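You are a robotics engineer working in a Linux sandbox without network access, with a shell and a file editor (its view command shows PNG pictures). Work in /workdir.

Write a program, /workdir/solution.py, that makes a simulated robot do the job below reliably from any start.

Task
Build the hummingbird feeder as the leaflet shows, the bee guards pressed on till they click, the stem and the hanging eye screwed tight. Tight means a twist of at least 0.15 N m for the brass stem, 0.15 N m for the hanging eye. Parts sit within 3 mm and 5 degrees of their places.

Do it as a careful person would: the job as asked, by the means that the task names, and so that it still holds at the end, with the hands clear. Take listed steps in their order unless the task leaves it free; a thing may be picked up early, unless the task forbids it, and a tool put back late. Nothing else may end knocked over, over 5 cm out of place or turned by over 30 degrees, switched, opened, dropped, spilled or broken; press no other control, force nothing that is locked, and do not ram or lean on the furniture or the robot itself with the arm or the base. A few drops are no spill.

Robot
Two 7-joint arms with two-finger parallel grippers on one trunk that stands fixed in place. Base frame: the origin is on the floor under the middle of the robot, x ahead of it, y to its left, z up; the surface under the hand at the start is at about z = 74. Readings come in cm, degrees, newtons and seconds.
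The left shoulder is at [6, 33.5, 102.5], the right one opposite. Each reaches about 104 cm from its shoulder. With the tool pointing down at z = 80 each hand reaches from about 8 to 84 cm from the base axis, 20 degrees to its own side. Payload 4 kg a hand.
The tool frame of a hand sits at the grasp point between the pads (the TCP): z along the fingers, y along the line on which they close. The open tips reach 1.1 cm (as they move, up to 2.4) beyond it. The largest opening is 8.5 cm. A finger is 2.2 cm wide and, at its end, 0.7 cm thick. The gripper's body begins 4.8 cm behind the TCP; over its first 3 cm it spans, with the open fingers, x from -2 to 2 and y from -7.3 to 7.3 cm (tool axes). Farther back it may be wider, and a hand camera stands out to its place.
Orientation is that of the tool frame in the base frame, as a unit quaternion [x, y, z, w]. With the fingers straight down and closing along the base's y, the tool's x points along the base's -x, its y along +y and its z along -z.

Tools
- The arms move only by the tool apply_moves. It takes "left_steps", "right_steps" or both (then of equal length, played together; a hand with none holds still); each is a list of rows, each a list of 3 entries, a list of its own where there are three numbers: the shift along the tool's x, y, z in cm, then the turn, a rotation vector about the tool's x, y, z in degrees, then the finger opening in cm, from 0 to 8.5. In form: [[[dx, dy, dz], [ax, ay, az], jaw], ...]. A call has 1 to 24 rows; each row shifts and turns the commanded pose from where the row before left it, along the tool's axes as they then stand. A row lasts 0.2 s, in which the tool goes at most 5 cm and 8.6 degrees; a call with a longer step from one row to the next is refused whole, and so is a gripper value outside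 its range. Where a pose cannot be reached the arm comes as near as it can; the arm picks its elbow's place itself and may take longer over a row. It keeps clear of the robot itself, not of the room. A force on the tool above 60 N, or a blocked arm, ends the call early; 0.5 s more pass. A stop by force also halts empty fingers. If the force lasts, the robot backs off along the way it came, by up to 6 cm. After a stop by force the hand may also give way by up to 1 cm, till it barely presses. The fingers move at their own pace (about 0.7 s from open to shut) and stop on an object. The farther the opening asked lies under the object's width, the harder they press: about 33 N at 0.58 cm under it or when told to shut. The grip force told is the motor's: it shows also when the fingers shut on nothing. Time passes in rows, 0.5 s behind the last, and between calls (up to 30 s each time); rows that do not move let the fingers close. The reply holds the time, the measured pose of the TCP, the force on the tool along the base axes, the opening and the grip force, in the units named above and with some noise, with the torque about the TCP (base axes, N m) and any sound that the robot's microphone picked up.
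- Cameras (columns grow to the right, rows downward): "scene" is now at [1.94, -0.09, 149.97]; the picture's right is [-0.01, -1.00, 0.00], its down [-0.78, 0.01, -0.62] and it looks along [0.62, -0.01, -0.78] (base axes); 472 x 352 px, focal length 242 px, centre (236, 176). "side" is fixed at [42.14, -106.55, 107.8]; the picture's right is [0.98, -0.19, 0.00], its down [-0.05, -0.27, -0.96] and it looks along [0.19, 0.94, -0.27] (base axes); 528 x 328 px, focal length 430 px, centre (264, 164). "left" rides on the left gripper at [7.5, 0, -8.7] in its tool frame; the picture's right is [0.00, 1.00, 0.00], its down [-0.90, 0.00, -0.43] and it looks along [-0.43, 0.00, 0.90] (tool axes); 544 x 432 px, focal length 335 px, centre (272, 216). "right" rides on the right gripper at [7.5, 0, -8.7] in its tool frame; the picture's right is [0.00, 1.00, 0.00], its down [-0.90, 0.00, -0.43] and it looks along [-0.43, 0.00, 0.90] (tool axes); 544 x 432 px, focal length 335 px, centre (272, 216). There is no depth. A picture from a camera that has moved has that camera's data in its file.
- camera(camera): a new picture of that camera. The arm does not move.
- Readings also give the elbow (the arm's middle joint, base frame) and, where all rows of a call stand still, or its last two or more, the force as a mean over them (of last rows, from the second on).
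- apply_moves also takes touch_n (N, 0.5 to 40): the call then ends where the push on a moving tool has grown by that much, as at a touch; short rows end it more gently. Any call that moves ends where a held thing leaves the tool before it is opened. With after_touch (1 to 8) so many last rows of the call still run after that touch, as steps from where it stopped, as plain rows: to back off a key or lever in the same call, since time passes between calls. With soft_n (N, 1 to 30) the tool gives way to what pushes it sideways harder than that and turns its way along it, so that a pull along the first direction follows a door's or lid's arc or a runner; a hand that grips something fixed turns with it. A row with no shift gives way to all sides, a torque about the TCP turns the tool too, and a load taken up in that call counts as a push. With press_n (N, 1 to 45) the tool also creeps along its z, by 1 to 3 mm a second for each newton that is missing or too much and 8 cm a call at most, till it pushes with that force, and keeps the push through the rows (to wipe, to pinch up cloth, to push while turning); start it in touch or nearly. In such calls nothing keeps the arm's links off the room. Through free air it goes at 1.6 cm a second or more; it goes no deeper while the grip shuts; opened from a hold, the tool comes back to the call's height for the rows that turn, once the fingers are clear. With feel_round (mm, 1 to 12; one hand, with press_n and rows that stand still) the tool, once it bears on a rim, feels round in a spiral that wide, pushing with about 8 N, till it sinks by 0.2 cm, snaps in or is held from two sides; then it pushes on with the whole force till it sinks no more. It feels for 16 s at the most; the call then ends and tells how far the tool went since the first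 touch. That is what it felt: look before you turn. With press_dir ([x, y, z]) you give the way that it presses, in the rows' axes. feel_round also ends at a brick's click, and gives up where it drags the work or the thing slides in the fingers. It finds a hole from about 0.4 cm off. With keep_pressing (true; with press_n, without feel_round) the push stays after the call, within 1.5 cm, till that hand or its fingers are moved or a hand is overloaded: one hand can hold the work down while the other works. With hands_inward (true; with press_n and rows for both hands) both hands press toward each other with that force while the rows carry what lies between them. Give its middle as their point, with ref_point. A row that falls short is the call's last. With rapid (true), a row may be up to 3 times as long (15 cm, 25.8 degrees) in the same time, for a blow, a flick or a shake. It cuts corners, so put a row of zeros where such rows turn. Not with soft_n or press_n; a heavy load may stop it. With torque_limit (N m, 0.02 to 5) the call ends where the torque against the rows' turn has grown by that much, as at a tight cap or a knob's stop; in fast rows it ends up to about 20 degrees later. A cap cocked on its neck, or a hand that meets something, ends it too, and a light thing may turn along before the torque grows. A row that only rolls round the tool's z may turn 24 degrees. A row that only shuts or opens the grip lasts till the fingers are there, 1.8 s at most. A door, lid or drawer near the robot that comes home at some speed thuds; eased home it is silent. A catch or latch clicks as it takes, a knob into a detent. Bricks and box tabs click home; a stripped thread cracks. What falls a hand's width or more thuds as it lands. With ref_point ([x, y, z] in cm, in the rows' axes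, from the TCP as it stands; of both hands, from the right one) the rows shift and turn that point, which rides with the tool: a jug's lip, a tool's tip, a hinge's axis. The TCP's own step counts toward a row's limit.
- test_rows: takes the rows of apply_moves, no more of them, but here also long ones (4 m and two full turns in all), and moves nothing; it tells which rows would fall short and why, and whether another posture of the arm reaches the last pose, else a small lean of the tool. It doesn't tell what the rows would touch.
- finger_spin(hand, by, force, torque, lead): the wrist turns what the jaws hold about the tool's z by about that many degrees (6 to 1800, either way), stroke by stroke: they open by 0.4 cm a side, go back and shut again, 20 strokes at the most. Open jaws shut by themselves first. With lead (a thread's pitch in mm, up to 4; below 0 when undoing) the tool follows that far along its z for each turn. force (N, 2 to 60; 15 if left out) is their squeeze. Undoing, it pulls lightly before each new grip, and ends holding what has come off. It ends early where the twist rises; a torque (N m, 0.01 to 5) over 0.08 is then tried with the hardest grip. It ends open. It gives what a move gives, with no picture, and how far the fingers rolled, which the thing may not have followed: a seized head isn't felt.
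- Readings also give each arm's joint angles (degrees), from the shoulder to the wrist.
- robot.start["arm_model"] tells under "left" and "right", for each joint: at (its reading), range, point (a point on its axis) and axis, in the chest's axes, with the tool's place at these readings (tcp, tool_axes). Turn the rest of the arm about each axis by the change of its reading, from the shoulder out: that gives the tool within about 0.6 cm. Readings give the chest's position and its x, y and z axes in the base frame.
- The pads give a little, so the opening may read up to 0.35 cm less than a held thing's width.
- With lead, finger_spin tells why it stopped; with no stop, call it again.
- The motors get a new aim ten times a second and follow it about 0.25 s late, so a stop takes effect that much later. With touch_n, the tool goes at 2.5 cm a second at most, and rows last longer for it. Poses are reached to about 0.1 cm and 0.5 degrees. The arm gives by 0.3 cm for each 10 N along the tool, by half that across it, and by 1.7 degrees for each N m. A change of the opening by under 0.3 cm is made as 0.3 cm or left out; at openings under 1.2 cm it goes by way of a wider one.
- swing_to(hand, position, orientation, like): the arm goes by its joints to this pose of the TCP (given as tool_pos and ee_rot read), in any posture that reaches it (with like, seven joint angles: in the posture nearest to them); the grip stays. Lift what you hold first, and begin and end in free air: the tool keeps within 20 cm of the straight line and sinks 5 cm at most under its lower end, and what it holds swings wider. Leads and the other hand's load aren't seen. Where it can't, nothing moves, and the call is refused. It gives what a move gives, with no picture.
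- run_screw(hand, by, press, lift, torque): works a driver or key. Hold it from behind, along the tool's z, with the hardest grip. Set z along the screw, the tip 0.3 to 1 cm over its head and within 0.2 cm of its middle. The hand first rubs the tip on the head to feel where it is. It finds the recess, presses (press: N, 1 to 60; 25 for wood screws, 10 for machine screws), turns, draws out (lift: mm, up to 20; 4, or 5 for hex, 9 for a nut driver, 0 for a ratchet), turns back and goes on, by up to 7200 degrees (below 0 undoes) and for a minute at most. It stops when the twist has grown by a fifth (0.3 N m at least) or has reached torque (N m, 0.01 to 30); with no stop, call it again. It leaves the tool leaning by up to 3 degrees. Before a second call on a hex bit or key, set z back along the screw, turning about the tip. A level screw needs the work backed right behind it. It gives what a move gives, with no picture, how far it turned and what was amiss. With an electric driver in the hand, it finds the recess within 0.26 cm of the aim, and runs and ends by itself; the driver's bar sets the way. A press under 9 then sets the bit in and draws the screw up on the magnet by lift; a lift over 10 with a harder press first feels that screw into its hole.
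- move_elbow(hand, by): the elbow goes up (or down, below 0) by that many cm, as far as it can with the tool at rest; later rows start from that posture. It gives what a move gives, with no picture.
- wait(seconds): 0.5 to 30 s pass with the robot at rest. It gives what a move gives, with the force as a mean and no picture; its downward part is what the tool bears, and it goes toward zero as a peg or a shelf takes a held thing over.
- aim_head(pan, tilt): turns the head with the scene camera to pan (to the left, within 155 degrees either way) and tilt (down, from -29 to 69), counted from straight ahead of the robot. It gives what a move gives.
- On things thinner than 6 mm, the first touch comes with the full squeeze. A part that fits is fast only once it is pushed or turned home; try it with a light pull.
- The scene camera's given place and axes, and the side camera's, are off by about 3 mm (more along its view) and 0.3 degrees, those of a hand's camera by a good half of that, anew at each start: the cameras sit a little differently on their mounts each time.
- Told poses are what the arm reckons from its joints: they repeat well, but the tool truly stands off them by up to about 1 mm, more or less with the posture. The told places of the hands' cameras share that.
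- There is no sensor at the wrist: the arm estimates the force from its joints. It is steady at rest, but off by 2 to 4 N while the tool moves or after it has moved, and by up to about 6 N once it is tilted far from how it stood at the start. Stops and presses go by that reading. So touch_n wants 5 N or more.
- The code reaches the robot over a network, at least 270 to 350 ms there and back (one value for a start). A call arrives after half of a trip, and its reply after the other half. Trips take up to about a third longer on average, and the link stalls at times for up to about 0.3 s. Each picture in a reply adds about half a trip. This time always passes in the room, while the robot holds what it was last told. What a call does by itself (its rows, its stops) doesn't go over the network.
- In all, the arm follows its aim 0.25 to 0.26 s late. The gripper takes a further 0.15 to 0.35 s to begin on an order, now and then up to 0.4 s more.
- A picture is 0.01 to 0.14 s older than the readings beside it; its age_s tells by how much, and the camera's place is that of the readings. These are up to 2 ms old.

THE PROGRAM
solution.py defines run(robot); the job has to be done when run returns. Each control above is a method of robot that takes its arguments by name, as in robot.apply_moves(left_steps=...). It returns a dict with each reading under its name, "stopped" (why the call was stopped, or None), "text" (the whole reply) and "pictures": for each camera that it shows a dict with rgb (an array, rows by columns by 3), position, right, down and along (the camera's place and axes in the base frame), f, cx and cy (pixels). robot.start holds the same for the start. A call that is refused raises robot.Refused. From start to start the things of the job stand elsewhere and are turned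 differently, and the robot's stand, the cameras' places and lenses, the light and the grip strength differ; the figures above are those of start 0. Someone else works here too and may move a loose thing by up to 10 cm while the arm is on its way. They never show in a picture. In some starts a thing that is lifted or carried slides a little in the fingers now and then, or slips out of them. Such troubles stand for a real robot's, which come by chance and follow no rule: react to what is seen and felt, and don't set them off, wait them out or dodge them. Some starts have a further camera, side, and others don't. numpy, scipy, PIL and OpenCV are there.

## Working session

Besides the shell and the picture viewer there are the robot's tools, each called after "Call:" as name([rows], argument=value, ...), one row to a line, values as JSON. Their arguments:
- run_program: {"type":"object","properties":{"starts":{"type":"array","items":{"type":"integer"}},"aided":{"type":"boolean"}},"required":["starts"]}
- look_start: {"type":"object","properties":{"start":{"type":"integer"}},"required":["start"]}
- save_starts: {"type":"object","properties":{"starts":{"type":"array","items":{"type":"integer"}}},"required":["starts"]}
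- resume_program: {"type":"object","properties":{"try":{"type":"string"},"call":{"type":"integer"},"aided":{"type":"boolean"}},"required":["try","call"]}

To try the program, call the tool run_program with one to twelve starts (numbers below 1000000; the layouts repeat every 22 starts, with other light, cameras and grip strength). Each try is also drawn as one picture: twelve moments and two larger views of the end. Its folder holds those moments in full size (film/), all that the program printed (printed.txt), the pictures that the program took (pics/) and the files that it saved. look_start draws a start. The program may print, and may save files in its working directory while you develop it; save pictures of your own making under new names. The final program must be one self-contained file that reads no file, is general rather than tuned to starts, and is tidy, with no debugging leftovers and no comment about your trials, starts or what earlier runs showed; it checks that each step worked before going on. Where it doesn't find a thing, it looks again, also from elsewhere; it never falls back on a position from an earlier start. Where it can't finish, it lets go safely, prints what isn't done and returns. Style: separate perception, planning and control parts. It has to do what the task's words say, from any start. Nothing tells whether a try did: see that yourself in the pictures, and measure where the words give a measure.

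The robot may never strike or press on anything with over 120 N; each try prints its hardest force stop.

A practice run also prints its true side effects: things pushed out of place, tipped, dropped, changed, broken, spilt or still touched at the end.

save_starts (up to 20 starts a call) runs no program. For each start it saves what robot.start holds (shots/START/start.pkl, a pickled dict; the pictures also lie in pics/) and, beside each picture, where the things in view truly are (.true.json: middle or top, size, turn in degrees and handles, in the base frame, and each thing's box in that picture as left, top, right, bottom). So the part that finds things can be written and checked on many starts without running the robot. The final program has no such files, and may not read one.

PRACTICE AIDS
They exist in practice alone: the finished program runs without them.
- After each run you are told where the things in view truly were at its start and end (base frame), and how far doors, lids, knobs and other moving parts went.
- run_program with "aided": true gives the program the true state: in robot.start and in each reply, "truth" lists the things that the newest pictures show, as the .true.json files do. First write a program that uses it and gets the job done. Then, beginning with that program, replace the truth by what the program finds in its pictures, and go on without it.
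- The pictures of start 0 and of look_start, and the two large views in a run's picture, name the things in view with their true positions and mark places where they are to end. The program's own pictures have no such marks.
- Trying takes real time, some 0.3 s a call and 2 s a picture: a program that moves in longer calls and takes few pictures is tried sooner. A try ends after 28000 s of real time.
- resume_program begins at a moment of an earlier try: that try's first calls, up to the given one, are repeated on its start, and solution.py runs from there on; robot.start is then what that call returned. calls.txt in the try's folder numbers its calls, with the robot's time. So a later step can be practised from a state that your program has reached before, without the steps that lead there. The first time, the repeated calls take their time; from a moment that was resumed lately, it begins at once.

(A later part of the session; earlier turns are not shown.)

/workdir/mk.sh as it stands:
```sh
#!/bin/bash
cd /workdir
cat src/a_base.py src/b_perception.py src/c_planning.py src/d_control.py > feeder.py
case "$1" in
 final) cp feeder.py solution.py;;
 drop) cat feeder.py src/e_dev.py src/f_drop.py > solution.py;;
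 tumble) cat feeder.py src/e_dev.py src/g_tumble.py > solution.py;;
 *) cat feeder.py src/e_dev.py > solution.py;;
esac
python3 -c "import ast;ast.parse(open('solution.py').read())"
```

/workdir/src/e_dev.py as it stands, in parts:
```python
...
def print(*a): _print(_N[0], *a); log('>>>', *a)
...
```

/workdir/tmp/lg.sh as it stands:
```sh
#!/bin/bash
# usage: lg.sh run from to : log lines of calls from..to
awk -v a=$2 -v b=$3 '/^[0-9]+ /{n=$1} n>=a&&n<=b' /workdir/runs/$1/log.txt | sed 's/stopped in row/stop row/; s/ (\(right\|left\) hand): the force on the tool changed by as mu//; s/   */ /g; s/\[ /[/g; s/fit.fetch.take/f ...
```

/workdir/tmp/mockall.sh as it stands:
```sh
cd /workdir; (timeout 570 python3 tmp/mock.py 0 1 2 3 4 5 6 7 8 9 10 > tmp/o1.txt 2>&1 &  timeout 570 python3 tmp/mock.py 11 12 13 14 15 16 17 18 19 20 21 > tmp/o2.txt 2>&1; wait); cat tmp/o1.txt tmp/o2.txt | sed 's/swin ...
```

Call:
resume_program(try="040_start121", call=345, aided=true)

```text
start 121: the program ran to its end; ended at 1603 s after 299 calls; force stops 0; side effects: none; picture: runs/042_start121/film.png
truly, at the start (base frame, cm): nectar dish middle [52.4, -10.2, 77.2], turned -25.0 degrees; perch ring middle [48.5, 17.9, 74.8], turned -87.0 degrees; feeder cover middle [71.1, -36.9, 75.4], turned 65.0 degrees; flower middle [49.7, -47.0, 74.6], turned 86.0 degrees; flower middle [73.9, -15.3, 74.6], turned 22.0 degrees; flower middle [73.3, -61.3, 74.6], turned 26.0 degrees; flower middle [65.9, -54.7, 74.6], turned 102.0 degrees; flower middle [50.3, -28.2, 74.6], turned 83.0 degrees; ant moat middle [86.2, 27.1, 75.4], turned -60.0 degrees; bee guard middle [56.4, -50.8, 74.8], turned 90.0 degrees; bee guard middle [41.9, -45.5, 74.8], turned -67.0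 degrees; bee guard middle [68.9, -22.6, 74.8], turned 18.0 degrees; bee guard middle [51.0, -35.6, 74.8], turned 149.0 degrees; bee guard middle [47.3, -42.2, 74.8], turned -142.0 degrees; brass stem middle [70.0, 32.2, 75.0], turned 57.0 degrees; hanging eye middle [80.7, 9.7, 74.8], turned 90.0 degrees
truly, at the end (base frame, cm): nectar dish middle [51.3, -4.2, 77.2], turned -1.0 degrees; perch ring middle [51.4, -4.2, 76.3], turned 68.0 degrees; feeder cover middle [51.3, -4.2, 78.3], turned 137.0 degrees; flower middle [54.8, -0.4, 78.4], turned -16.0 degrees; flower middle [46.3, -5.1, 78.4], turned -63.0 degrees; flower middle [55.9, -6.3, 78.4], turned 155.0 degrees; flower middle [50.7, -9.2, 78.4], turned 84.0 degrees; flower middle [48.8, 0.3, 78.4], turned -63.0 degrees; ant moat middle [51.3, -4.1, 86.4], turned 95.0 degrees; bee guard middle [50.7, -9.2, 79.8], turned -81.0 degrees; bee guard middle [56.0, -6.3, 79.8], turned 166.0 degrees; bee guard middle [46.3, -5.1, 79.8], turned -110.0 degrees; bee guard middle [48.8, 0.3, 79.8], turned 46.0 degrees; bee guard middle [54.8, -0.4, 79.8], turned 117.0 degrees; brass stem middle [51.3, -4.2, 84.1], turned -157.0 degrees; hanging eye middle [51.3, -4.2, 90.4], turned -44.0 degrees
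19 Trouble: a bee guard had to be drawn out.
40 Trouble: a bee guard had to be drawn out.
64 Trouble: a bee guard had to be drawn out.
86 Trouble: a bee guard had to be drawn out.
291 The hanging eye took a twist of 0.45 N m.
294 built
299 calls, 1603 s robot, 1202 s real
```

```bash
cd /workdir; ./mk.sh; python3 tmp/t_hem.py flower 14; cat > tmp/ends.py <<'E'
"""ends.py RUNPREFIX: the two large end views of each film, cropped and tiled"""
import sys,glob
from PIL import Image,ImageDraw
fs=sorted(glob.glob(f'/workdir/runs/{sys.argv[1]}*/film.png')); print(Image.open(fs[0]).size,len(fs))
E
python3 tmp/ends.py 040; ls runs/040_start114/pics | tail -4
```

```text
r3.2 az27 tilt180 dir-77 [0, 0, 1, 0, 0] cost 9.3 lean 15 open 4.8 0.9s
r3.7 az-19 tilt0 dir31 [0, 0, 0, 1, 1] cost 4.8 lean 8 open 4.8 2.2s
r3.8 az-35 tilt0 dir-77 [0, 1, 0, 0, 0] cost 5.4 lean 8 open 4.8 1.8s
r2.8 az-11 tilt90 dir41 [1, 0, 1, 1, 0] cost 12.7 lean 0 open 4.8 3.5s
r3.9 az20 tilt180 dir46 [0, 0, 0, 1, 0] cost 6.1 lean 15 open 4.8 0.7s
r3.0 az3 tilt180 dir-61 [1, 0, 0, 0, 0] cost 7.8 lean 15 open 4.8 0.9s
r3.0 az22 tilt90 dir-80 [0, 0, 0, 0, 0] cost 9.4 lean 0 open 2.8 2.9s
r3.3 az21 tilt0 dir-63 [0, 0, 0, 0, 0] cost 4.2 lean 8 open 4.8 1.7s
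r3.5 az34 tilt90 dir-71 [1, 0, 1, 0, 0] cost 8.9 lean 0 open 2.8 3.9s
r3.2 az-16 tilt90 dir-3 [0, 0, 1, 0, 0] cost 8.0 lean 15 open 3.9 3.1s
r3.5 az16 tilt180 dir-19 [0, 0, 0, 0, 0] cost 5.2 lean 0 open 4.8 0.9s
r3.1 az-30 tilt0 dir54 [1, 0, 0, 1, 0] cost 21.7 lean 40 open 4.8 2.1s
r3.3 az28 tilt90 dir-12 [0, 0, 1, 1, 0] cost 13.5 lean 19 open 4.8 3.2s
r4.1 az3 tilt0 dir35 [0, 0, 0, 0, 0] cost 2.5 lean 0 open 4.8 2.8s
none 0 of 14
(1280, 1000) 12
513_left.json
513_left.png
520_left.json
520_left.png
```

View /workdir/runs/042_start121/film.png

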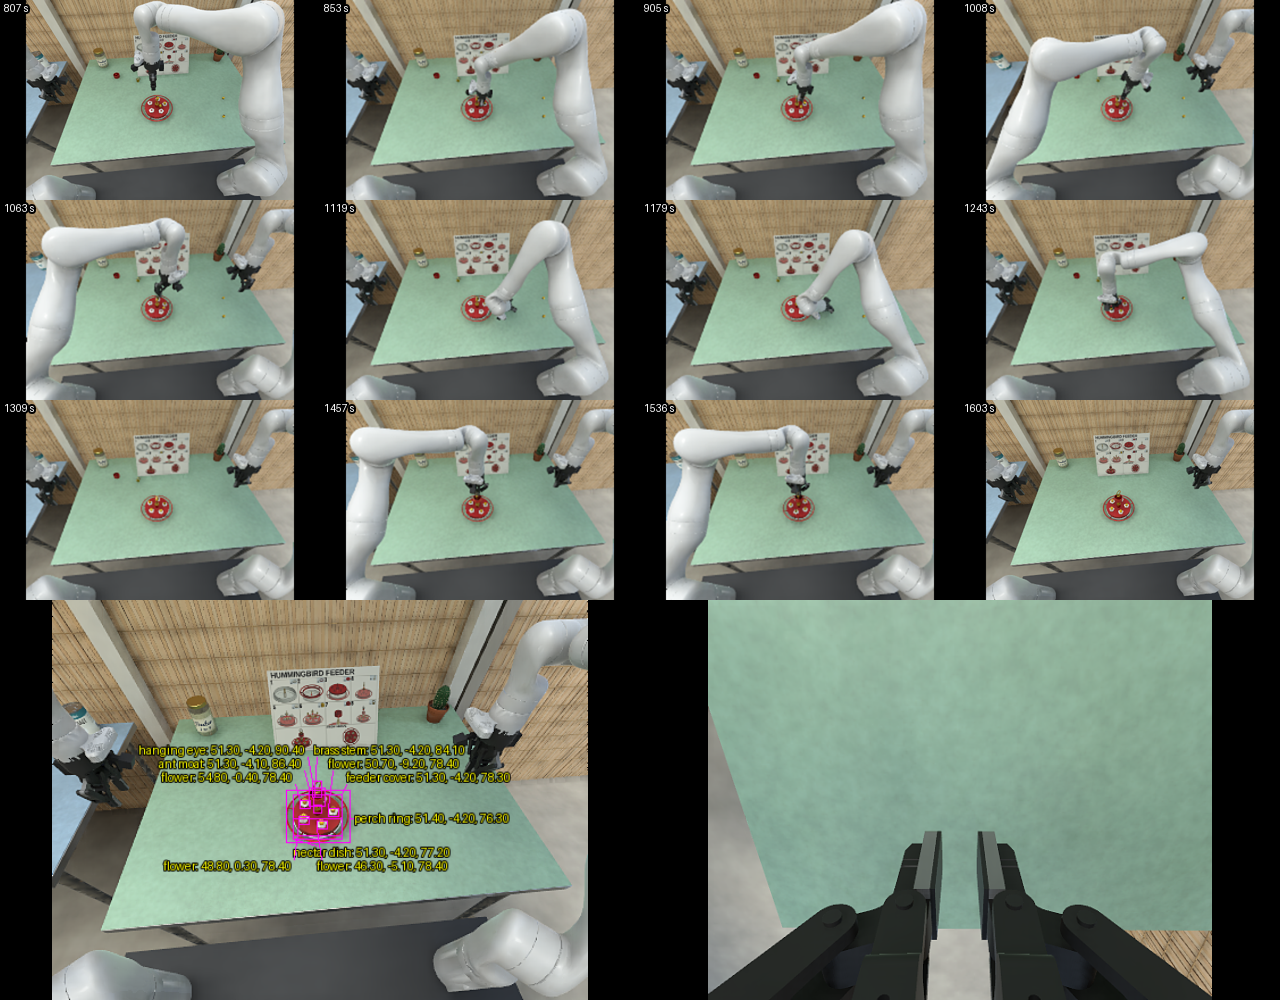

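```bash
cd /workdir; for s in 110 111 115 112 114; do for n in $(grep "missed" runs/040_start$s/printed.txt | cut -d' ' -f1); do echo "== $s"; bash tmp/lg.sh 040_start$s $((n-6)) $((n+9)) 150 | grep -E "sight \(|plan_grasp|feel|grip|>>>" | sed 's/install.put_on.fetch.take.//; s/ q \[.*\]//' | head -9; done; done
```

```text
== 110
 plan_grasp (0.2) flower right fit 1.1 [63.08 -57.09 76.62] y-105 l0
 sight (0.1) flower [63.03 -57. 74.6 ] t0 q1.24 
 plan_grasp (0.1) flower right fit 0.2 [63.03 -57. 76.62] y-105 l0
214 pinch.feel 546s r 5 [63.1 -57.03 76.56] y-105 l0.0 w 4.8 F [-2 0 2] M 0.2 
215 pinch.grip 548s r 2 [63.11 -57.03 76.6 ] y-105 l0.0 w 0.0 F [0 1 2] M 0.24 
216 pinch.grip 550s r 2 [63.11 -57.03 76.6 ] y-105 l0.0 w 4.8 F [0 1 2] M 0.24 
>>> Trouble: the fingers missed the flower.
217 recover.free_hand.grip 552s r 2 [63.11 -57.03 76.6 ] y-105 l0.0 w 6.33 F [0 1 2] M 0.25 
 plan_grasp (0.2) flower right fit 1.5 [59.15 -62.08 76.62] y-90 l0
== 111
 sight (0.3) flower [57.3 -23.51 74.6 ] t0 q1.17 
 plan_grasp (0.1) flower right fit 0.3 [57.3 -23.51 76.62] y-60 l0
184 pinch.feel 469s r 5 [57.21 -23.46 76.66] y-60 l0.4 w 4.81 F [0 -2 0] M 0.0 
185 pinch.grip 471s r 2 [57.23 -23.49 76.68] y-60 l0.3 w 0.0 F [0 -2 0] M 0.0 
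186 pinch.grip 472s r 2 [57.23 -23.48 76.68] y-60 l0.3 w 4.81 F [0 -2 0] M 0.0 
>>> Trouble: the fingers missed the flower.
187 recover.free_hand.grip 474s r 2 [57.23 -23.48 76.68] y-60 l0.3 w 6.29 F [0 -2 0] M 0.01 
 plan_grasp (0.2) flower right fit 1.1 [69.99 -6.34 76.62] y-45 l0
 sight (0.3) flower [69.95 -6.35 74.6 ] t0 q1.14 
== 115
 sight (0.2) flower [43.36 1.74 74.6 ] t0 q1.16 
 plan_grasp (0.1) flower left fit 0.4 [43.36 1.74 76.62] y15 l0
33 place_dish.take.pinch.feel 73s l 5 [43.26 1.71 76.64] y15 l0.3 w 4.85 F [1 0 1] M 0.11 
34 place_dish.take.pinch.grip 75s l 2 [43.25 1.69 76.68] y15 l0.3 w 0.0 F [1 -1 1] M 0.08 
35 place_dish.take.pinch.grip 77s l 2 [43.25 1.69 76.68] y15 l0.3 w 4.81 F [1 -1 1] M 0.08 
>>> Trouble: the fingers missed the flower.
36 recover.free_hand.grip 78s l 2 [43.26 1.69 76.68] y15 l0.3 w 6.29 F [1 -1 1] M 0.08 
 plan_grasp (0.2) flower left fit 1.0 [48.43 8.36 76.62] y30 l0
 sight (0.3) flower [48.33 8.32 74.6 ] t0 q1.14 
== 112
 sight (0.1) ring [65.03 25.01 74.8 ] t0 q0.70 
 plan_grasp (0.0) ring left fit 0.7 [56.25 30.11 77. ] y60 l0
57 pinch.feel 131s l 5 [56.2 30.07 76.94] y60 l0.1 w 1.96 F [0 0 0] M 0.09 
58 pinch.grip 133s l 2 [56.21 30.08 76.98] y60 l0.4 w 0.0 F [-1 0 0] M 0.08 
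59 pinch.grip 135s l 2 [56.22 30.08 76.99] y60 l0.4 w 2.0 F [-1 0 0] M 0.08 
>>> Trouble: the fingers missed the perch ring.
60 recover.free_hand.grip 137s l 2 [56.22 30.08 76.99] y60 l0.4 w 3.48 F [-1 0 0] M 0.08 
 plan_grasp (0.0) ring left fit 1.4 [62.07 25.43 77. ] y61 l0
 sight (0.3) ring [70.85 20.41 74.8 ] t0 q0.71 
== 114
 plan_grasp (0.0) ring left fit 1.5 [60.06 41.73 77. ] y65 l0
 sight (0.2) ring [69.27 37.53 74.8 ] t0 q0.70 
 plan_grasp (0.0) ring left fit 0.7 [60.06 41.81 77. ] y65 l0
55 pinch.feel 124s l 5 [60.08 41.82 77. ] y65 l0.3 w 2.04 F [0 0 1] M -0.06 
56 pinch.grip 125s l 2 [60.08 41.83 77.01] y65 l0.3 w 0.0 F [0 0 1] M -0.06 
57 pinch.grip 127s l 2 [60.08 41.83 77.01] y65 l0.3 w 1.99 F [0 0 1] M -0.06 
>>> Trouble: the fingers missed the perch ring.
58 recover.free_hand.grip 129s l 2 [60.08 41.83 77.01] y65 l0.3 w 3.49 F [0 0 1] M -0.06 
 plan_grasp (0.0) ring left fit 1.3 [71.3 21.41 77. ] y29 l0
```

```bash
cd /workdir; ./mk.sh; timeout 570 bash tmp/mockall.sh 2>&1 | tail -25
```

```text
0 354 2756 25s [57. -1.] stem:raise40; hold -101/-90; flower:fit15; eye:bring0; eye:raise45; hold -96/-96; OK
1 352 2702 25s [53. -1.] stem:raise40; hold -101/-90; guard:fit15; guard:fit8; eye:bring0; eye:raise45; hold -96/-96; OK
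2 353 2738 26s [62.1 -1.2] stem:bring0; stem:raise40; hold -101/-90; guard:fit15; guard:fit15; guard:fit8; guard:fit15; eye:bring0; eye:raise45; hold -96/-96; OK
3 343 2717 24s [46. -3.] cover:fit15; stem:raise40; hold -101/-90; flower:fit8; guard:fit8; moat:fit15; eye:raise45; hold -95/-84; OK; swing left
4 363 2826 19s [49.  1.] stem:raise40; hold -101/-90; flower:fit8; guard:fit15; guard:fit15; eye:bring0; eye:raise45; hold -95/-84; OK; swing left
5 359 2705 23s [50.  5.] cover:fit8; stem:raise40; hold -101/-90; guard:fit15; eye:raise45; hold -95/-84; OK
6 344 2691 24s [45.9  5.1] stem:bring0; stem:raise40; hold -101/-90; guard:fit15; moat:fit15; eye:raise45; hold -95/-84; OK; swing right
7 376 2897 20s [46.  5.] stem:bring19; stem:raise40; hold -101/-90; flower:fit8; flower:fit8; flower:fit15; guard:fit8; moat:fit15; eye:bring0; eye:raise45; hold -95/-84; OK; swing left
8 351 2735 22s [49.5 -0.9] stem:bring40; stem:raise40; hold -101/-90; flower:fit15; flower:bring32; eye:raise45; hold -95/-84; OK; swing left
9 345 2727 23s [44.  4.] stem:raise40; dish:fit8; cover:fit8; hold -101/-90; guard:fit8; moat:fit15; eye:raise45; hold -95/-84; OK
10 370 2829 26s [48.  0.] stem:raise40; hold 112/90; flower:fit8; flower:bring24; guard:fit15; guard:bring32; eye:raise45; hold 51/72; OK; swing right
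11 366 2853 26s [50. -2.] stem:bring0; stem:raise40; hold -101/-90; flower:fit8; moat:fit15; eye:bring15; eye:raise45; hold -96/-96; OK
12 364 2851 26s [49.  2.] dish:fit8; stem:raise40; hold -101/-90; flower:fit8; guard:bring24; moat:fit15; eye:raise45; hold -95/-84; OK; swing left
13 356 2821 21s [49. -2.] stem:raise40; hold -101/-90; flower:fit15; guard:bring24; guard:fit8; eye:raise45; hold -96/-96; OK
14 376 2919 22s [41.  3.] stem:bring0; stem:raise40; hold -100/-78; guard:fit15; guard:fit8; guard:bring24; eye:bring0; eye:raise45; hold -95/-84; OK
15 354 2763 24s [50.  0.] stem:bring15; stem:raise40; hold -101/-90; flower:fit8; flower:fit8; eye:raise45; hold -96/-96; OK
16 364 2762 24s [48. -2.] stem:raise40; hold -101/-90; guard:bring24; eye:raise45; hold -96/-96; OK; swing left
17 365 2858 26s [45. -1.] added guard; stem:bring0; stem:raise40; hold -101/-90; flower:fit8; flower:bring32; guard:fit15; moat:fit8; eye:raise45; hold -95/-84; OK; swing left
18 362 2754 24s [54.  6.] stem:bring15; stem:raise40; hold -101/-90; flower:fit15; eye:raise45; hold -96/-96; OK
19 376 2881 24s [43.  6.] stem:bring0; stem:raise40; hold -101/-90; flower:fit8; moat:bring24; eye:raise45; hold -95/-84; OK
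20 342 2700 20s [46. -6.] stem:bring0; stem:raise40; hold -101/-90; flower:fit8; moat:fit8; eye:raise45; hold -95/-84; OK; swing right
21 366 2823 26s [50.  0.] stem:bring0; stem:raise40; hold -101/-90; flower:fit15; flower:fit8; moat:bring32; eye:raise45; hold -95/-84; OK
```

Call:
run_program(starts=[122,123,124,125,126,127,128,129,130,131,132,133])

```text
start 122: the program ran to its end; ended at 1100 s after 426 calls; force stops 0; side effects: none; picture: runs/043_start122/film.png
truly, at the start (base frame, cm): nectar dish middle [70.1, -0.1, 77.2], turned 178.0 degrees; perch ring middle [56.7, 27.3, 74.8], turned -97.0 degrees; feeder cover middle [68.6, -24.7, 75.4], turned 177.0 degrees; flower middle [34.5, -17.6, 74.6], turned 94.0 degrees; flower middle [45.0, -50.1, 74.6], turned 6.0 degrees; flower middle [55.2, -35.7, 74.6], turned 148.0 degrees; flower middle [45.4, 0.1, 74.6], turned -125.0 degrees; flower middle [60.8, -42.0, 74.6], turned 18.0 degrees; ant moat middle [85.5, 44.5, 75.4], turned 10.0 degrees; bee guard middle [57.1, -10.9, 74.8], turned -20.0 degrees; bee guard middle [37.9, -24.3, 74.8], turned -34.0 degrees; bee guard middle [88.2, -29.2, 74.8], turned 95.0 degrees; bee guard middle [70.1, -37.4, 74.8], turned 121.0 degrees; bee guard middle [57.7, -48.5, 74.8], turned 133.0 degrees; brass stem middle [44.2, 43.5, 75.0], turned -12.0 degrees; hanging eye middle [73.1, 35.8, 74.8], turned -136.0 degrees
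truly, at the end (base frame, cm): nectar dish middle [48.9, 2.3, 77.2], turned -179.0 degrees; perch ring middle [48.9, 2.3, 76.3], turned -39.0 degrees; feeder cover middle [48.9, 2.3, 78.3], turned -128.0 degrees; flower middle [50.5, 7.1, 78.4], turned -150.0 degrees; flower middle [50.4, -2.6, 78.4], turned -78.0 degrees; flower middle [44.8, 5.4, 78.4], turned 43.0 degrees; flower middle [44.7, -0.6, 78.4], turned 140.0 degrees; flower middle [54.0, 2.2, 78.4], turned -87.0 degrees; ant moat middle [48.9, 2.2, 86.4], turned 141.0 degrees; bee guard middle [44.9, 5.4, 79.8], turned 179.0 degrees; bee guard middle [50.6, 7.1, 79.8], turned 132.0 degrees; bee guard middle [50.3, -2.6, 79.8], turned 9.0 degrees; bee guard middle [44.7, -0.6, 79.8], turned -32.0 degrees; bee guard middle [54.0, 2.1, 79.8], turned 52.0 degrees; brass stem middle [48.9, 2.3, 84.1], turned -162.0 degrees; hanging eye middle [48.9, 2.3, 90.4], turned -92.0 degrees
151 The brass stem took a twist of 0.20 N m.
157 The brass stem took a twist of -0.14 N m.
410 The hanging eye took a twist of 0.06 N m.
416 The hanging eye took a twist of 0.31 N m.
419 The feeder is built.
426 calls, 1100 s robot, 1830 s real

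start 123: the program ran to its end; ended at 1208 s after 461 calls; force stops 0; side effects: none; picture: runs/043_start123/film.png
truly, at the start (base frame, cm): nectar dish middle [61.3, -7.8, 77.2], turned -15.0 degrees; perch ring middle [60.2, 14.9, 74.8], turned -92.0 degrees; feeder cover middle [65.3, -27.6, 75.4], turned -88.0 degrees; flower middle [37.4, -37.4, 74.6], turned 143.0 degrees; flower middle [73.2, -50.8, 74.6], turned 137.0 degrees; flower middle [73.5, -44.4, 74.6], turned -109.0 degrees; flower middle [49.6, -27.4, 74.6], turned -119.0 degrees; flower middle [81.8, -35.3, 74.6], turned 138.0 degrees; ant moat middle [64.2, 34.7, 75.4], turned -124.0 degrees; bee guard middle [78.4, -46.2, 74.8], turned -4.0 degrees; bee guard middle [48.7, -19.3, 74.8], turned 136.0 degrees; bee guard middle [62.7, -58.2, 74.8], turned -92.0 degrees; bee guard middle [62.2, -41.2, 74.8], turned -121.0 degrees; bee guard middle [89.5, -35.1, 74.8], turned 72.0 degrees; brass stem middle [79.4, 19.7, 75.0], turned 108.0 degrees; hanging eye middle [42.5, 27.7, 74.8], turned 119.0 degrees
truly, at the end (base frame, cm): nectar dish middle [48.7, -4.5, 77.2], turned 170.0 degrees; perch ring middle [48.6, -4.5, 76.3], turned 42.0 degrees; feeder cover middle [48.6, -4.5, 78.3], turned 110.0 degrees; flower middle [43.7, -3.1, 78.4], turned -25.0 degrees; flower middle [53.4, -2.7, 78.4], turned 93.0 degrees; flower middle [51.8, -8.4, 78.4], turned 180.0 degrees; flower middle [48.4, 0.6, 78.4], turned 72.0 degrees; flower middle [45.8, -8.7, 78.4], turned -81.0 degrees; ant moat middle [48.7, -4.4, 86.4], turned 12.0 degrees; bee guard middle [53.4, -2.7, 79.8], turned -152.0 degrees; bee guard middle [48.5, 0.6, 79.8], turned 28.0 degrees; bee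 guard middle [51.8, -8.5, 79.8], turned 175.0 degrees; bee guard middle [43.7, -3.1, 79.8], turned 67.0 degrees; bee guard middle [45.8, -8.7, 79.8], turned -166.0 degrees; brass stem middle [48.7, -4.5, 84.1], turned -12.0 degrees; hanging eye middle [48.7, -4.5, 90.4], turned -70.0 degrees
140 The brass stem took a twist of 0.04 N m.
146 The brass stem took a twist of -0.03 N m.
152 The brass stem took a twist of 0.00 N m.
158 The brass stem took a twist of 0.50 N m.
186 Trouble: the fingers missed the flower.
442 The hanging eye took a twist of -0.05 N m.
448 The hanging eye took a twist of 0.28 N m.
453 The hanging eye took a twist of 0.42 N m.
456 The feeder is built.
461 calls, 1208 s robot, 2060 s real

start 124: the program ran to its end; ended at 1127 s after 439 calls; force stops 0; side effects: none; picture: runs/043_start124/film.png
truly, at the start (base frame, cm): nectar dish middle [69.9, 8.8, 77.2], turned 25.0 degrees; perch ring middle [49.0, 36.3, 74.8], turned -125.0 degrees; feeder cover middle [69.6, -12.5, 75.4], turned 95.0 degrees; flower middle [53.7, 11.5, 74.6], turned 132.0 degrees; flower middle [57.9, -29.8, 74.6], turned 88.0 degrees; flower middle [70.0, -35.3, 74.6], turned -150.0 degrees; flower middle [48.7, -8.7, 74.6], turned 77.0 degrees; flower middle [71.1, -28.6, 74.6], turned 139.0 degrees; ant moat middle [74.2, 31.4, 75.4], turned -75.0 degrees; bee guard middle [78.3, -39.1, 74.8], turned -169.0 degrees; bee guard middle [65.2, -28.9, 74.8], turned -54.0 degrees; bee guard middle [89.4, -23.3, 74.8], turned 123.0 degrees; bee guard middle [53.0, -5.9, 74.8], turned -96.0 degrees; bee guard middle [83.1, -24.7, 74.8], turned -116.0 degrees; brass stem middle [51.1, 59.7, 75.0], turned -154.0 degrees; hanging eye middle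 [64.8, 61.7, 74.8], turned 173.0 degrees
truly, at the end (base frame, cm): nectar dish middle [42.0, 4.6, 77.2], turned 2.0 degrees; perch ring middle [42.1, 4.7, 76.3], turned -24.0 degrees; feeder cover middle [42.0, 4.6, 78.3], turned 154.0 degrees; flower middle [42.9, -0.4, 78.4], turned -13.0 degrees; flower middle [37.5, 2.2, 78.4], turned 19.0 degrees; flower middle [47.0, 4.0, 78.4], turned 124.0 degrees; flower middle [38.3, 8.2, 78.4], turned -102.0 degrees; flower middle [44.2, 9.3, 78.4], turned 49.0 degrees; ant moat middle [42.0, 4.7, 86.4], turned 80.0 degrees; bee guard middle [47.0, 3.9, 79.8], turned 165.0 degrees; bee guard middle [38.3, 8.2, 79.8], turned 160.0 degrees; bee guard middle [42.8, -0.4, 79.8], turned -54.0 degrees; bee guard middle [37.5, 2.3, 79.8], turned 120.0 degrees; bee guard middle [44.2, 9.2, 79.8], turned 154.0 degrees; brass stem middle [42.0, 4.6, 84.1], turned -178.0 degrees; hanging eye middle [42.0, 4.6, 90.4], turned -53.0 degrees
78 Trouble: no way to take the brass stem.
155 The brass stem took a twist of -0.02 N m.
161 The brass stem took a twist of 0.31 N m.
431 The hanging eye took a twist of 0.34 N m.
434 The feeder is built.
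439 calls, 1126 s robot, 1702 s real

start 125: the program ran to its end; ended at 1131 s after 443 calls; force stops 0; side effects: none; picture: runs/043_start125/film.png
truly, at the start (base frame, cm): nectar dish middle [55.4, -0.3, 77.2], turned -180.0 degrees; perch ring middle [59.2, 24.7, 74.8], turned 121.0 degrees; feeder cover middle [63.1, -20.6, 75.4], turned -81.0 degrees; flower middle [57.0, -48.9, 74.6], turned -96.0 degrees; flower middle [56.7, -36.7, 74.6], turned 53.0 degrees; flower middle [69.8, 1.4, 74.6], turned 171.0 degrees; flower middle [80.0, -47.2, 74.6], turned 135.0 degrees; flower middle [77.2, -27.6, 74.6], turned -62.0 degrees; ant moat middle [53.1, 49.1, 75.4], turned -115.0 degrees; bee guard middle [37.5, -18.0, 74.8], turned -164.0 degrees; bee guard middle [62.2, -50.2, 74.8], turned -148.0 degrees; bee guard middle [73.1, -33.6, 74.8], turned -131.0 degrees; bee guard middle [73.0, -40.4, 74.8], turned -25.0 degrees; bee guard middle [51.3, -19.2, 74.8], turned -179.0 degrees; brass stem middle [32.9, 28.0, 75.0], turned 122.0 degrees; hanging eye middle [77.2, 46.6, 74.8], turned -34.0 degrees
truly, at the end (base frame, cm): nectar dish middle [51.0, -1.2, 77.2], turned -151.0 degrees; perch ring middle [51.0, -1.2, 76.3], turned -126.0 degrees; feeder cover middle [51.0, -1.2, 78.3], turned -29.0 degrees; flower middle [46.0, -0.3, 78.4], turned -82.0 degrees; flower middle [48.6, -5.7, 78.4], turned 42.0 degrees; flower middle [55.6, 1.0, 78.4], turned -161.0 degrees; flower middle [50.3, 3.8, 78.4], turned 73.0 degrees; flower middle [54.5, -4.9, 78.4], turned -18.0 degrees; ant moat middle [51.0, -1.2, 86.4], turned -147.0 degrees; bee guard middle [48.5, -5.7, 79.8], turned -155.0 degrees; bee guard middle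 [55.6, 0.9, 79.8], turned 7.0 degrees; bee guard middle [50.4, 3.8, 79.8], turned 4.0 degrees; bee guard middle [54.5, -4.9, 79.8], turned -138.0 degrees; brass stem middle [51.0, -1.2, 84.1], turned -143.0 degrees; hanging eye middle [51.0, -1.2, 90.4], turned 111.0 degrees
48 Trouble: the perch ring slipped out of the fingers.
164 The brass stem took a twist of 0.18 N m.
170 The brass stem took a twist of 0.04 N m.
176 The brass stem took a twist of 0.30 N m.
427 The hanging eye took a twist of 0.25 N m.
435 The hanging eye took a twist of 0.49 N m.
438 The feeder is built.
443 calls, 1131 s robot, 2007 s real

start 126: the program ran to its end; ended at 1134 s after 450 calls; force stops 0; side effects: none; picture: runs/043_start126/film.png
truly, at the start (base frame, cm): nectar dish middle [62.9, 11.0, 77.2], turned 177.0 degrees; perch ring middle [66.8, 50.9, 74.8], turned 9.0 degrees; feeder cover middle [68.6, -8.6, 75.4], turned -101.0 degrees; flower middle [46.7, 13.5, 74.6], turned -78.0 degrees; flower middle [42.6, -10.0, 74.6], turned 116.0 degrees; flower middle [59.1, -32.3, 74.6], turned -73.0 degrees; flower middle [66.0, -30.8, 74.6], turned 110.0 degrees; flower middle [75.6, -27.0, 74.6], turned 0.0 degrees; ant moat middle [36.7, 49.2, 75.4], turned 166.0 degrees; bee guard middle [75.3, -36.9, 74.8], turned 131.0 degrees; bee guard middle [64.8, -35.4, 74.8], turned 131.0 degrees; bee guard middle [67.6, -20.5, 74.8], turned -72.0 degrees; bee guard middle [88.4, -17.6, 74.8], turned 60.0 degrees; bee guard middle [54.5, -32.1, 74.8], turned -53.0 degrees; brass stem middle [47.2, 27.1, 75.0], turned -101.0 degrees; hanging eye middle [48.9, 38.7, 74.8], turned 25.0 degrees
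truly, at the end (base frame, cm): nectar dish middle [48.1, -4.5, 77.2], turned -157.0 degrees; perch ring middle [48.1, -4.6, 76.3], turned 116.0 degrees; feeder cover middle [48.0, -4.5, 78.3], turned -31.0 degrees; flower middle [51.4, -8.3, 78.4], turned 154.0 degrees; flower middle [47.6, 0.6, 78.4], turned -61.0 degrees; flower middle [43.1, -3.4, 78.4], turned -136.0 degrees; flower middle [45.4, -8.9, 78.4], turned 56.0 degrees; flower middle [52.7, -2.5, 78.4], turned -95.0 degrees; ant moat middle [48.0, -4.5, 86.4], turned -33.0 degrees; bee guard middle [52.7, -2.5, 79.8], turned 45.0 degrees; bee guard middle [45.4, -8.8, 79.8], turned -14.0 degrees; bee guard middle [43.1, -3.3, 79.8], turned 143.0 degrees; bee guard middle [51.4, -8.4, 79.8], turned 10.0 degrees; bee guard middle [47.6, 0.6, 79.8], turned 121.0 degrees; brass stem middle [48.1, -4.5, 84.1], turned -109.0 degrees; hanging eye middle [48.1, -4.5, 90.4], turned -55.0 degrees
58 Trouble: the perch ring slipped out of the fingers.
168 The brass stem took a twist of 0.18 N m.
174 The brass stem took a twist of 0.50 N m.
200 Trouble: the fingers missed the flower.
442 The hanging eye took a twist of 0.34 N m.
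445 The feeder is built.
450 calls, 1134 s robot, 1873 s real

start 127: the program ran to its end; ended at 1112 s after 423 calls; force stops 0; side effects: none; picture: runs/043_start127/film.png
truly, at the start (base frame, cm): nectar dish middle [69.2, 3.4, 77.2], turned -91.0 degrees; perch ring middle [60.7, 31.0, 74.8], turned 105.0 degrees; feeder cover middle [74.0, -18.0, 75.4], turned -90.0 degrees; flower middle [60.6, -8.7, 74.6], turned -38.0 degrees; flower middle [78.7, 15.4, 74.6], turned 160.0 degrees; flower middle [56.2, 8.3, 74.6], turned -75.0 degrees; flower middle [70.7, -35.3, 74.6], turned 1.0 degrees; flower middle [95.2, -27.7, 74.6], turned -20.0 degrees; ant moat middle [81.5, 33.5, 75.4], turned 48.0 degrees; bee guard middle [66.1, -7.4, 74.8], turned -44.0 degrees; bee guard middle [72.7, -43.7, 74.8], turned -138.0 degrees; bee guard middle [48.5, -14.6, 74.8], turned 153.0 degrees; bee guard middle [53.9, -26.1, 74.8], turned 23.0 degrees; bee guard middle [60.4, -26.4, 74.8], turned -77.0 degrees; brass stem middle [71.3, 52.0, 75.0], turned -170.0 degrees; hanging eye middle [59.6, 51.4, 74.8], turned -44.0 degrees
truly, at the end (base frame, cm): nectar dish middle [47.2, -0.7, 77.2], turned -87.0 degrees; perch ring middle [47.3, -0.7, 76.3], turned -158.0 degrees; feeder cover middle [47.3, -0.7, 78.3], turned 2.0 degrees; flower middle [42.5, -2.5, 78.4], turned -176.0 degrees; flower middle [52.2, -2.2, 78.4], turned 19.0 degrees; flower middle [47.5, -5.8, 78.4], turned 122.0 degrees; flower middle [44.1, 3.2, 78.4], turned -152.0 degrees; flower middle [50.1, 3.5, 78.4], turned -21.0 degrees; ant moat middle [47.3, -0.8, 86.4], turned -166.0 degrees; bee guard middle [42.5, -2.5, 79.8], turned -165.0 degrees; bee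 guard middle [47.5, -5.8, 79.8], turned 73.0 degrees; bee guard middle [44.2, 3.3, 79.8], turned 0.0 degrees; bee guard middle [50.2, 3.5, 79.8], turned -89.0 degrees; bee guard middle [52.2, -2.2, 79.8], turned 164.0 degrees; brass stem middle [47.2, -0.7, 84.1], turned -74.0 degrees; hanging eye middle [47.2, -0.7, 90.4], turned -25.0 degrees
153 The brass stem took a twist of 0.02 N m.
159 The brass stem took a twist of 0.39 N m.
414 The hanging eye took a twist of 0.31 N m.
417 The feeder is built.
423 calls, 1111 s robot, 1760 s real

start 128: the program ran to its end; ended at 1313 s after 537 calls; force stops 0; side effects: none; picture: runs/043_start128/film.png
truly, at the start (base frame, cm): nectar dish middle [66.3, 10.9, 77.2], turned -113.0 degrees; perch ring middle [51.4, 36.3, 74.8], turned -85.0 degrees; feeder cover middle [69.0, -11.0, 75.4], turned -85.0 degrees; flower middle [45.2, 2.6, 74.6], turned 47.0 degrees; flower middle [83.9, -23.3, 74.6], turned -109.0 degrees; flower middle [44.6, -21.1, 74.6], turned 14.0 degrees; flower middle [56.2, -46.4, 74.6], turned 157.0 degrees; flower middle [46.6, -5.9, 74.6], turned 11.0 degrees; ant moat middle [75.3, 27.7, 75.4], turned -68.0 degrees; bee guard middle [65.5, -33.5, 74.8], turned 91.0 degrees; bee guard middle [54.2, -15.5, 74.8], turned 66.0 degrees; bee guard middle [44.7, -11.1, 74.8], turned -97.0 degrees; bee guard middle [66.2, -24.5, 74.8], turned 30.0 degrees; bee guard middle [47.3, -32.5, 74.8], turned -132.0 degrees; brass stem middle [80.0, 54.3, 75.0], turned 4.0 degrees; hanging eye middle [88.1, 35.3, 74.8], turned -34.0 degrees
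truly, at the end (base frame, cm): nectar dish middle [54.1, 5.5, 77.2], turned -82.0 degrees; perch ring middle [54.1, 5.5, 76.3], turned 41.0 degrees; feeder cover middle [54.0, 5.6, 78.3], turned -8.0 degrees; flower middle [58.6, 3.4, 78.4], turned -104.0 degrees; flower middle [49.0, 4.6, 78.4], turned -105.0 degrees; flower middle [57.5, 9.2, 78.4], turned -7.0 degrees; flower middle [53.4, 0.5, 78.4], turned 64.0 degrees; flower middle [51.6, 10.0, 78.4], turned -160.0 degrees; ant moat middle [54.1, 5.4, 86.4], turned 94.0 degrees; bee guard middle [53.3, 0.5, 79.8], turned -63.0 degrees; bee guard middle [51.6, 10.1, 79.8], turned -151.0 degrees; bee guard middle [57.6, 9.2, 79.8], turned 102.0 degrees; bee guard middle [49.0, 4.7, 79.8], turned -83.0 degrees; bee guard middle [58.6, 3.3, 79.8], turned 98.0 degrees; brass stem middle [54.1, 5.5, 84.1], turned -119.0 degrees; hanging eye middle [54.1, 5.5, 90.4], turned 138.0 degrees
110 Trouble: the brass stem has slid in the fingers.
179 The brass stem took a twist of 0.28 N m.
185 The brass stem took a twist of 0.07 N m.
237 Trouble: the fingers missed the flower.
392 Trouble: the left arm didn't get through: None.
393 Trouble: the left arm didn't get through: None.
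394 Trouble: the left arm didn't get through: None.
529 The hanging eye took a twist of 0.38 N m.
532 The feeder is built.
537 calls, 1312 s robot, 1910 s real

start 129: the program ran to its end; ended at 1277 s after 504 calls; force stops 0; side effects: none; picture: runs/043_start129/film.png
truly, at the start (base frame, cm): nectar dish middle [72.3, 13.1, 77.2], turned 74.0 degrees; perch ring middle [57.2, 43.1, 74.8], turned -179.0 degrees; feeder cover middle [46.0, -14.9, 75.4], turned -112.0 degrees; flower middle [76.9, -22.3, 74.6], turned -38.0 degrees; flower middle [55.9, 14.9, 74.6], turned 3.0 degrees; flower middle [71.2, -33.0, 74.6], turned -43.0 degrees; flower middle [57.3, 5.3, 74.6], turned -87.0 degrees; flower middle [61.9, -33.7, 74.6], turned -173.0 degrees; ant moat middle [88.0, 51.3, 75.4], turned -55.0 degrees; bee guard middle [71.4, -23.9, 74.8], turned 118.0 degrees; bee guard middle [64.3, -14.8, 74.8], turned 24.0 degrees; bee guard middle [43.7, 11.2, 74.8], turned -106.0 degrees; bee guard middle [56.0, -1.4, 74.8], turned 122.0 degrees; bee guard middle [74.1, -14.7, 74.8], turned -40.0 degrees; brass stem middle [59.3, 62.7, 75.0], turned -35.0 degrees; hanging eye middle [56.6, 26.4, 74.8], turned -161.0 degrees
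truly, at the end (base frame, cm): nectar dish middle [44.4, 1.5, 77.2], turned 120.0 degrees; perch ring middle [44.4, 1.5, 76.3], turned -64.0 degrees; feeder cover middle [44.4, 1.5, 78.3], turned -18.0 degrees; flower middle [42.8, 6.3, 78.4], turned -177.0 degrees; flower middle [42.8, -3.4, 78.4], turned -96.0 degrees; flower middle [48.5, -1.6, 78.4], turned -90.0 degrees; flower middle [39.3, 1.5, 78.4], turned 94.0 degrees; flower middle [48.5, 4.4, 78.4], turned 100.0 degrees; ant moat middle [44.3, 1.5, 86.4], turned 30.0 degrees; bee guard middle [48.6, 4.4, 79.8], turned 26.0 degrees; bee guard middle [42.9, 6.3, 79.8], turned -116.0 degrees; bee guard middle [42.8, -3.4, 79.8], turned 117.0 degrees; bee guard middle [39.3, 1.5, 79.8], turned -19.0 degrees; bee guard middle [48.5, -1.5, 79.8], turned -157.0 degrees; brass stem middle [44.4, 1.5, 84.1], turned 142.0 degrees; hanging eye middle [44.4, 1.5, 90.4], turned -57.0 degrees
151 Trouble: no way to grip the stem's nut.
199 The brass stem took a twist of 0.12 N m.
205 The brass stem took a twist of 0.14 N m.
211 The brass stem took a twist of 0.14 N m.
217 The brass stem took a twist of 0.16 N m.
223 The brass stem took a twist of 0.22 N m.
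279 Trouble: the fingers missed the flower.
495 The hanging eye took a twist of 0.42 N m.
498 The feeder is built.
504 calls, 1277 s robot, 2043 s real

start 130: the program ran to its end; ended at 1159 s after 432 calls; force stops 0; side effects: none; picture: runs/043_start130/film.png
truly, at the start (base frame, cm): nectar dish middle [46.0, -6.0, 77.2], turned 174.0 degrees; perch ring middle [51.1, 15.2, 74.8], turned 179.0 degrees; feeder cover middle [73.6, -22.0, 75.4], turned -84.0 degrees; flower middle [58.7, -29.4, 74.6], turned 46.0 degrees; flower middle [78.9, -49.1, 74.6], turned -99.0 degrees; flower middle [56.1, -44.8, 74.6], turned 50.0 degrees; flower middle [52.3, -34.1, 74.6], turned 108.0 degrees; flower middle [41.6, -27.3, 74.6], turned -145.0 degrees; ant moat middle [73.6, 1.8, 75.4], turned -111.0 degrees; bee guard middle [61.6, -41.7, 74.8], turned -161.0 degrees; bee guard middle [43.2, -49.6, 74.8], turned 20.0 degrees; bee guard middle [70.4, -39.1, 74.8], turned -98.0 degrees; bee guard middle [60.0, -5.3, 74.8], turned 11.0 degrees; bee guard middle [48.4, -56.7, 74.8], turned -152.0 degrees; brass stem middle [66.3, 31.7, 75.0], turned 8.0 degrees; hanging eye middle [57.9, 39.7, 74.8], turned -53.0 degrees
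truly, at the end (base frame, cm): nectar dish middle [47.7, -7.0, 77.2], turned 17.0 degrees; perch ring middle [47.7, -6.9, 76.3], turned 164.0 degrees; feeder cover middle [47.7, -7.1, 78.3], turned 159.0 degrees; flower middle [52.8, -7.2, 78.4], turned 96.0 degrees; flower middle [49.5, -2.3, 78.4], turned -151.0 degrees; flower middle [43.7, -3.9, 78.4], turned 90.0 degrees; flower middle [43.5, -9.9, 78.4], turned -161.0 degrees; flower middle [49.1, -11.9, 78.4], turned -146.0 degrees; ant moat middle [47.7, -6.9, 86.4], turned -120.0 degrees; bee guard middle [49.1, -12.0, 79.8], turned -94.0 degrees; bee guard middle [43.5, -9.9, 79.8], turned 121.0 degrees; bee guard middle [52.8, -7.3, 79.8], turned 11.0 degrees; bee guard middle [49.5, -2.3, 79.8], turned 51.0 degrees; bee guard middle [43.7, -3.9, 79.8], turned -69.0 degrees; brass stem middle [47.7, -7.0, 84.1], turned 27.0 degrees; hanging eye middle [47.7, -7.0, 90.4], turned 105.0 degrees
39 Trouble: the fingers missed the perch ring.
158 The brass stem took a twist of -0.06 N m.
164 The brass stem took a twist of 0.32 N m.
419 The hanging eye took a twist of 0.22 N m.
424 The hanging eye took a twist of 0.49 N m.
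427 The feeder is built.
432 calls, 1158 s robot, 1921 s real

start 131: the program ran to its end; ended at 1106 s after 430 calls; force stops 0; side effects: none; picture: runs/043_start131/film.png
truly, at the start (base frame, cm): nectar dish middle [63.0, 0.0, 77.2], turned -90.0 degrees; perch ring middle [41.6, 20.2, 74.8], turned 176.0 degrees; feeder cover middle [70.5, -20.6, 75.4], turned -141.0 degrees; flower middle [53.5, -22.5, 74.6], turned -35.0 degrees; flower middle [62.3, -35.1, 74.6], turned 5.0 degrees; flower middle [80.1, -4.2, 74.6], turned 81.0 degrees; flower middle [69.7, -41.0, 74.6], turned 108.0 degrees; flower middle [77.1, -45.1, 74.6], turned 66.0 degrees; ant moat middle [92.9, 35.3, 75.4], turned -134.0 degrees; bee guard middle [45.8, -16.7, 74.8], turned -107.0 degrees; bee guard middle [49.8, -34.2, 74.8], turned 175.0 degrees; bee guard middle [41.1, -16.4, 74.8], turned -76.0 degrees; bee guard middle [45.3, -34.8, 74.8], turned 35.0 degrees; bee guard middle [45.5, -20.3, 74.8], turned -125.0 degrees; brass stem middle [72.1, 46.9, 75.0], turned 83.0 degrees; hanging eye middle [54.0, 41.9, 74.8], turned -3.0 degrees
truly, at the end (base frame, cm): nectar dish middle [53.0, -2.9, 77.2], turned -26.0 degrees; perch ring middle [53.1, -2.9, 76.3], turned -42.0 degrees; feeder cover middle [53.0, -2.9, 78.3], turned -65.0 degrees; flower middle [49.5, 0.9, 78.4], turned -169.0 degrees; flower middle [55.4, 1.6, 78.4], turned -111.0 degrees; flower middle [48.4, -5.0, 78.4], turned 54.0 degrees; flower middle [58.0, -3.8, 78.4], turned -43.0 degrees; flower middle [53.6, -7.9, 78.4], turned -106.0 degrees; ant moat middle [53.0, -2.9, 86.4], turned -26.0 degrees; bee guard middle [49.5, 0.9, 79.8], turned 114.0 degrees;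 bee guard middle [58.0, -3.8, 79.8], turned 31.0 degrees; bee guard middle [55.5, 1.6, 79.8], turned 178.0 degrees; bee guard middle [53.6, -7.9, 79.8], turned -121.0 degrees; bee guard middle [48.3, -5.0, 79.8], turned 95.0 degrees; brass stem middle [53.0, -2.9, 84.1], turned -103.0 degrees; hanging eye middle [53.0, -2.9, 90.4], turned -47.0 degrees
145 The brass stem took a twist of 0.10 N m.
151 The brass stem took a twist of 0.39 N m.
422 The hanging eye took a twist of 0.30 N m.
425 The feeder is built.
430 calls, 1106 s robot, 1692 s real

start 132: the program ran to its end; ended at 1091 s after 442 calls; force stops 0; side effects: none; picture: runs/043_start132/film.png
truly, at the start (base frame, cm): nectar dish middle [68.1, -3.5, 77.2], turned 57.0 degrees; perch ring middle [65.4, 23.5, 74.8], turned -76.0 degrees; feeder cover middle [63.2, -29.7, 75.4], turned -166.0 degrees; flower middle [47.5, 9.9, 74.6], turned 104.0 degrees; flower middle [86.9, -34.9, 74.6], turned 130.0 degrees; flower middle [63.2, -57.0, 74.6], turned 154.0 degrees; flower middle [44.2, -8.5, 74.6], turned 125.0 degrees; flower middle [48.7, -30.1, 74.6], turned -152.0 degrees; ant moat middle [34.6, 16.3, 75.4], turned 140.0 degrees; bee guard middle [73.8, -46.7, 74.8], turned 88.0 degrees; bee guard middle [46.8, -52.6, 74.8], turned 72.0 degrees; bee guard middle [68.8, -46.7, 74.8], turned 77.0 degrees; bee guard middle [65.2, -42.7, 74.8], turned -21.0 degrees; bee guard middle [46.0, -42.7, 74.8], turned 141.0 degrees; brass stem middle [42.8, 18.3, 75.0], turned -52.0 degrees; hanging eye middle [43.8, 37.4, 74.8], turned -132.0 degrees
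truly, at the end (base frame, cm): nectar dish middle [60.7, -4.3, 77.2], turned -87.0 degrees; perch ring middle [60.6, -4.2, 76.3], turned 90.0 degrees; feeder cover middle [60.7, -4.2, 78.3], turned 56.0 degrees; flower middle [64.9, -7.1, 78.4], turned -55.0 degrees; flower middle [55.6, -4.4, 78.4], turned 75.0 degrees; flower middle [59.3, -9.1, 78.4], turned 16.0 degrees; flower middle [58.9, 0.6, 78.4], turned -73.0 degrees; flower middle [64.7, -1.1, 78.4], turned -49.0 degrees; ant moat middle [60.6, -4.2, 86.4], turned -14.0 degrees; bee guard middle [59.2, -9.1, 79.8], turned -21.0 degrees; bee guard middle [64.9, -7.1, 79.8], turned -91.0 degrees; bee guard middle [55.6, -4.4, 79.8], turned -85.0 degrees; bee guard middle [58.9, 0.6, 79.8], turned -159.0 degrees; bee guard middle [64.7, -1.1, 79.8], turned -5.0 degrees; brass stem middle [60.7, -4.3, 84.1], turned 63.0 degrees; hanging eye middle [60.7, -4.3, 90.4], turned -45.0 degrees
34 Trouble: the fingers missed the nectar dish.
149 The brass stem took a twist of 0.22 N m.
155 The brass stem took a twist of 0.03 N m.
422 The hanging eye took a twist of 0.03 N m.
427 The hanging eye took a twist of 0.21 N m.
434 The hanging eye took a twist of 0.37 N m.
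437 The feeder is built.
442 calls, 1091 s robot, 1777 s real

start 133: the program ran to its end; ended at 1066 s after 417 calls; force stops 0; side effects: none; picture: runs/043_start133/film.png
truly, at the start (base frame, cm): nectar dish middle [63.4, 6.7, 77.2], turned -77.0 degrees; perch ring middle [70.0, 30.0, 74.8], turned -97.0 degrees; feeder cover middle [69.0, -18.0, 75.4], turned -90.0 degrees; flower middle [57.3, -23.4, 74.6], turned 139.0 degrees; flower middle [39.6, 3.3, 74.6], turned 135.0 degrees; flower middle [49.3, -42.2, 74.6], turned -46.0 degrees; flower middle [39.9, -18.0, 74.6], turned -134.0 degrees; flower middle [69.9, -6.3, 74.6], turned -13.0 degrees; ant moat middle [50.5, 47.0, 75.4], turned 167.0 degrees; bee guard middle [80.2, -31.1, 74.8], turned 164.0 degrees; bee guard middle [50.1, -19.3, 74.8], turned 135.0 degrees; bee guard middle [77.3, -1.7, 74.8], turned -175.0 degrees; bee guard middle [68.4, -32.9, 74.8], turned 34.0 degrees; bee guard middle [55.6, -33.8, 74.8], turned -96.0 degrees; brass stem middle [47.4, 22.9, 75.0], turned -9.0 degrees; hanging eye middle [75.8, 50.3, 74.8], turned 155.0 degrees
truly, at the end (base frame, cm): nectar dish middle [53.4, -1.6, 77.2], turned 87.0 degrees; perch ring middle [53.4, -1.6, 76.3], turned 45.0 degrees; feeder cover middle [53.4, -1.6, 78.3], turned 120.0 degrees; flower middle [51.3, -6.3, 78.4], turned -80.0 degrees; flower middle [57.8, 0.9, 78.4], turned -50.0 degrees; flower middle [57.2, -5.0, 78.4], turned -156.0 degrees; flower middle [52.3, 3.3, 78.4], turned 24.0 degrees; flower middle [48.3, -1.1, 78.4], turned -113.0 degrees; ant moat middle [53.4, -1.7, 86.4], turned -30.0 degrees; bee guard middle [57.1, -5.1, 79.8], turned -119.0 degrees; bee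 guard middle [52.4, 3.4, 79.8], turned -11.0 degrees; bee guard middle [51.3, -6.3, 79.8], turned -57.0 degrees; bee guard middle [48.3, -1.0, 79.8], turned -104.0 degrees; bee guard middle [57.8, 0.9, 79.8], turned 117.0 degrees; brass stem middle [53.4, -1.6, 84.1], turned 32.0 degrees; hanging eye middle [53.4, -1.6, 90.4], turned -43.0 degrees
139 The brass stem took a twist of -0.07 N m.
145 The brass stem took a twist of 0.41 N m.
409 The hanging eye took a twist of 0.32 N m.
412 The feeder is built.
417 calls, 1066 s robot, 1691 s real
```

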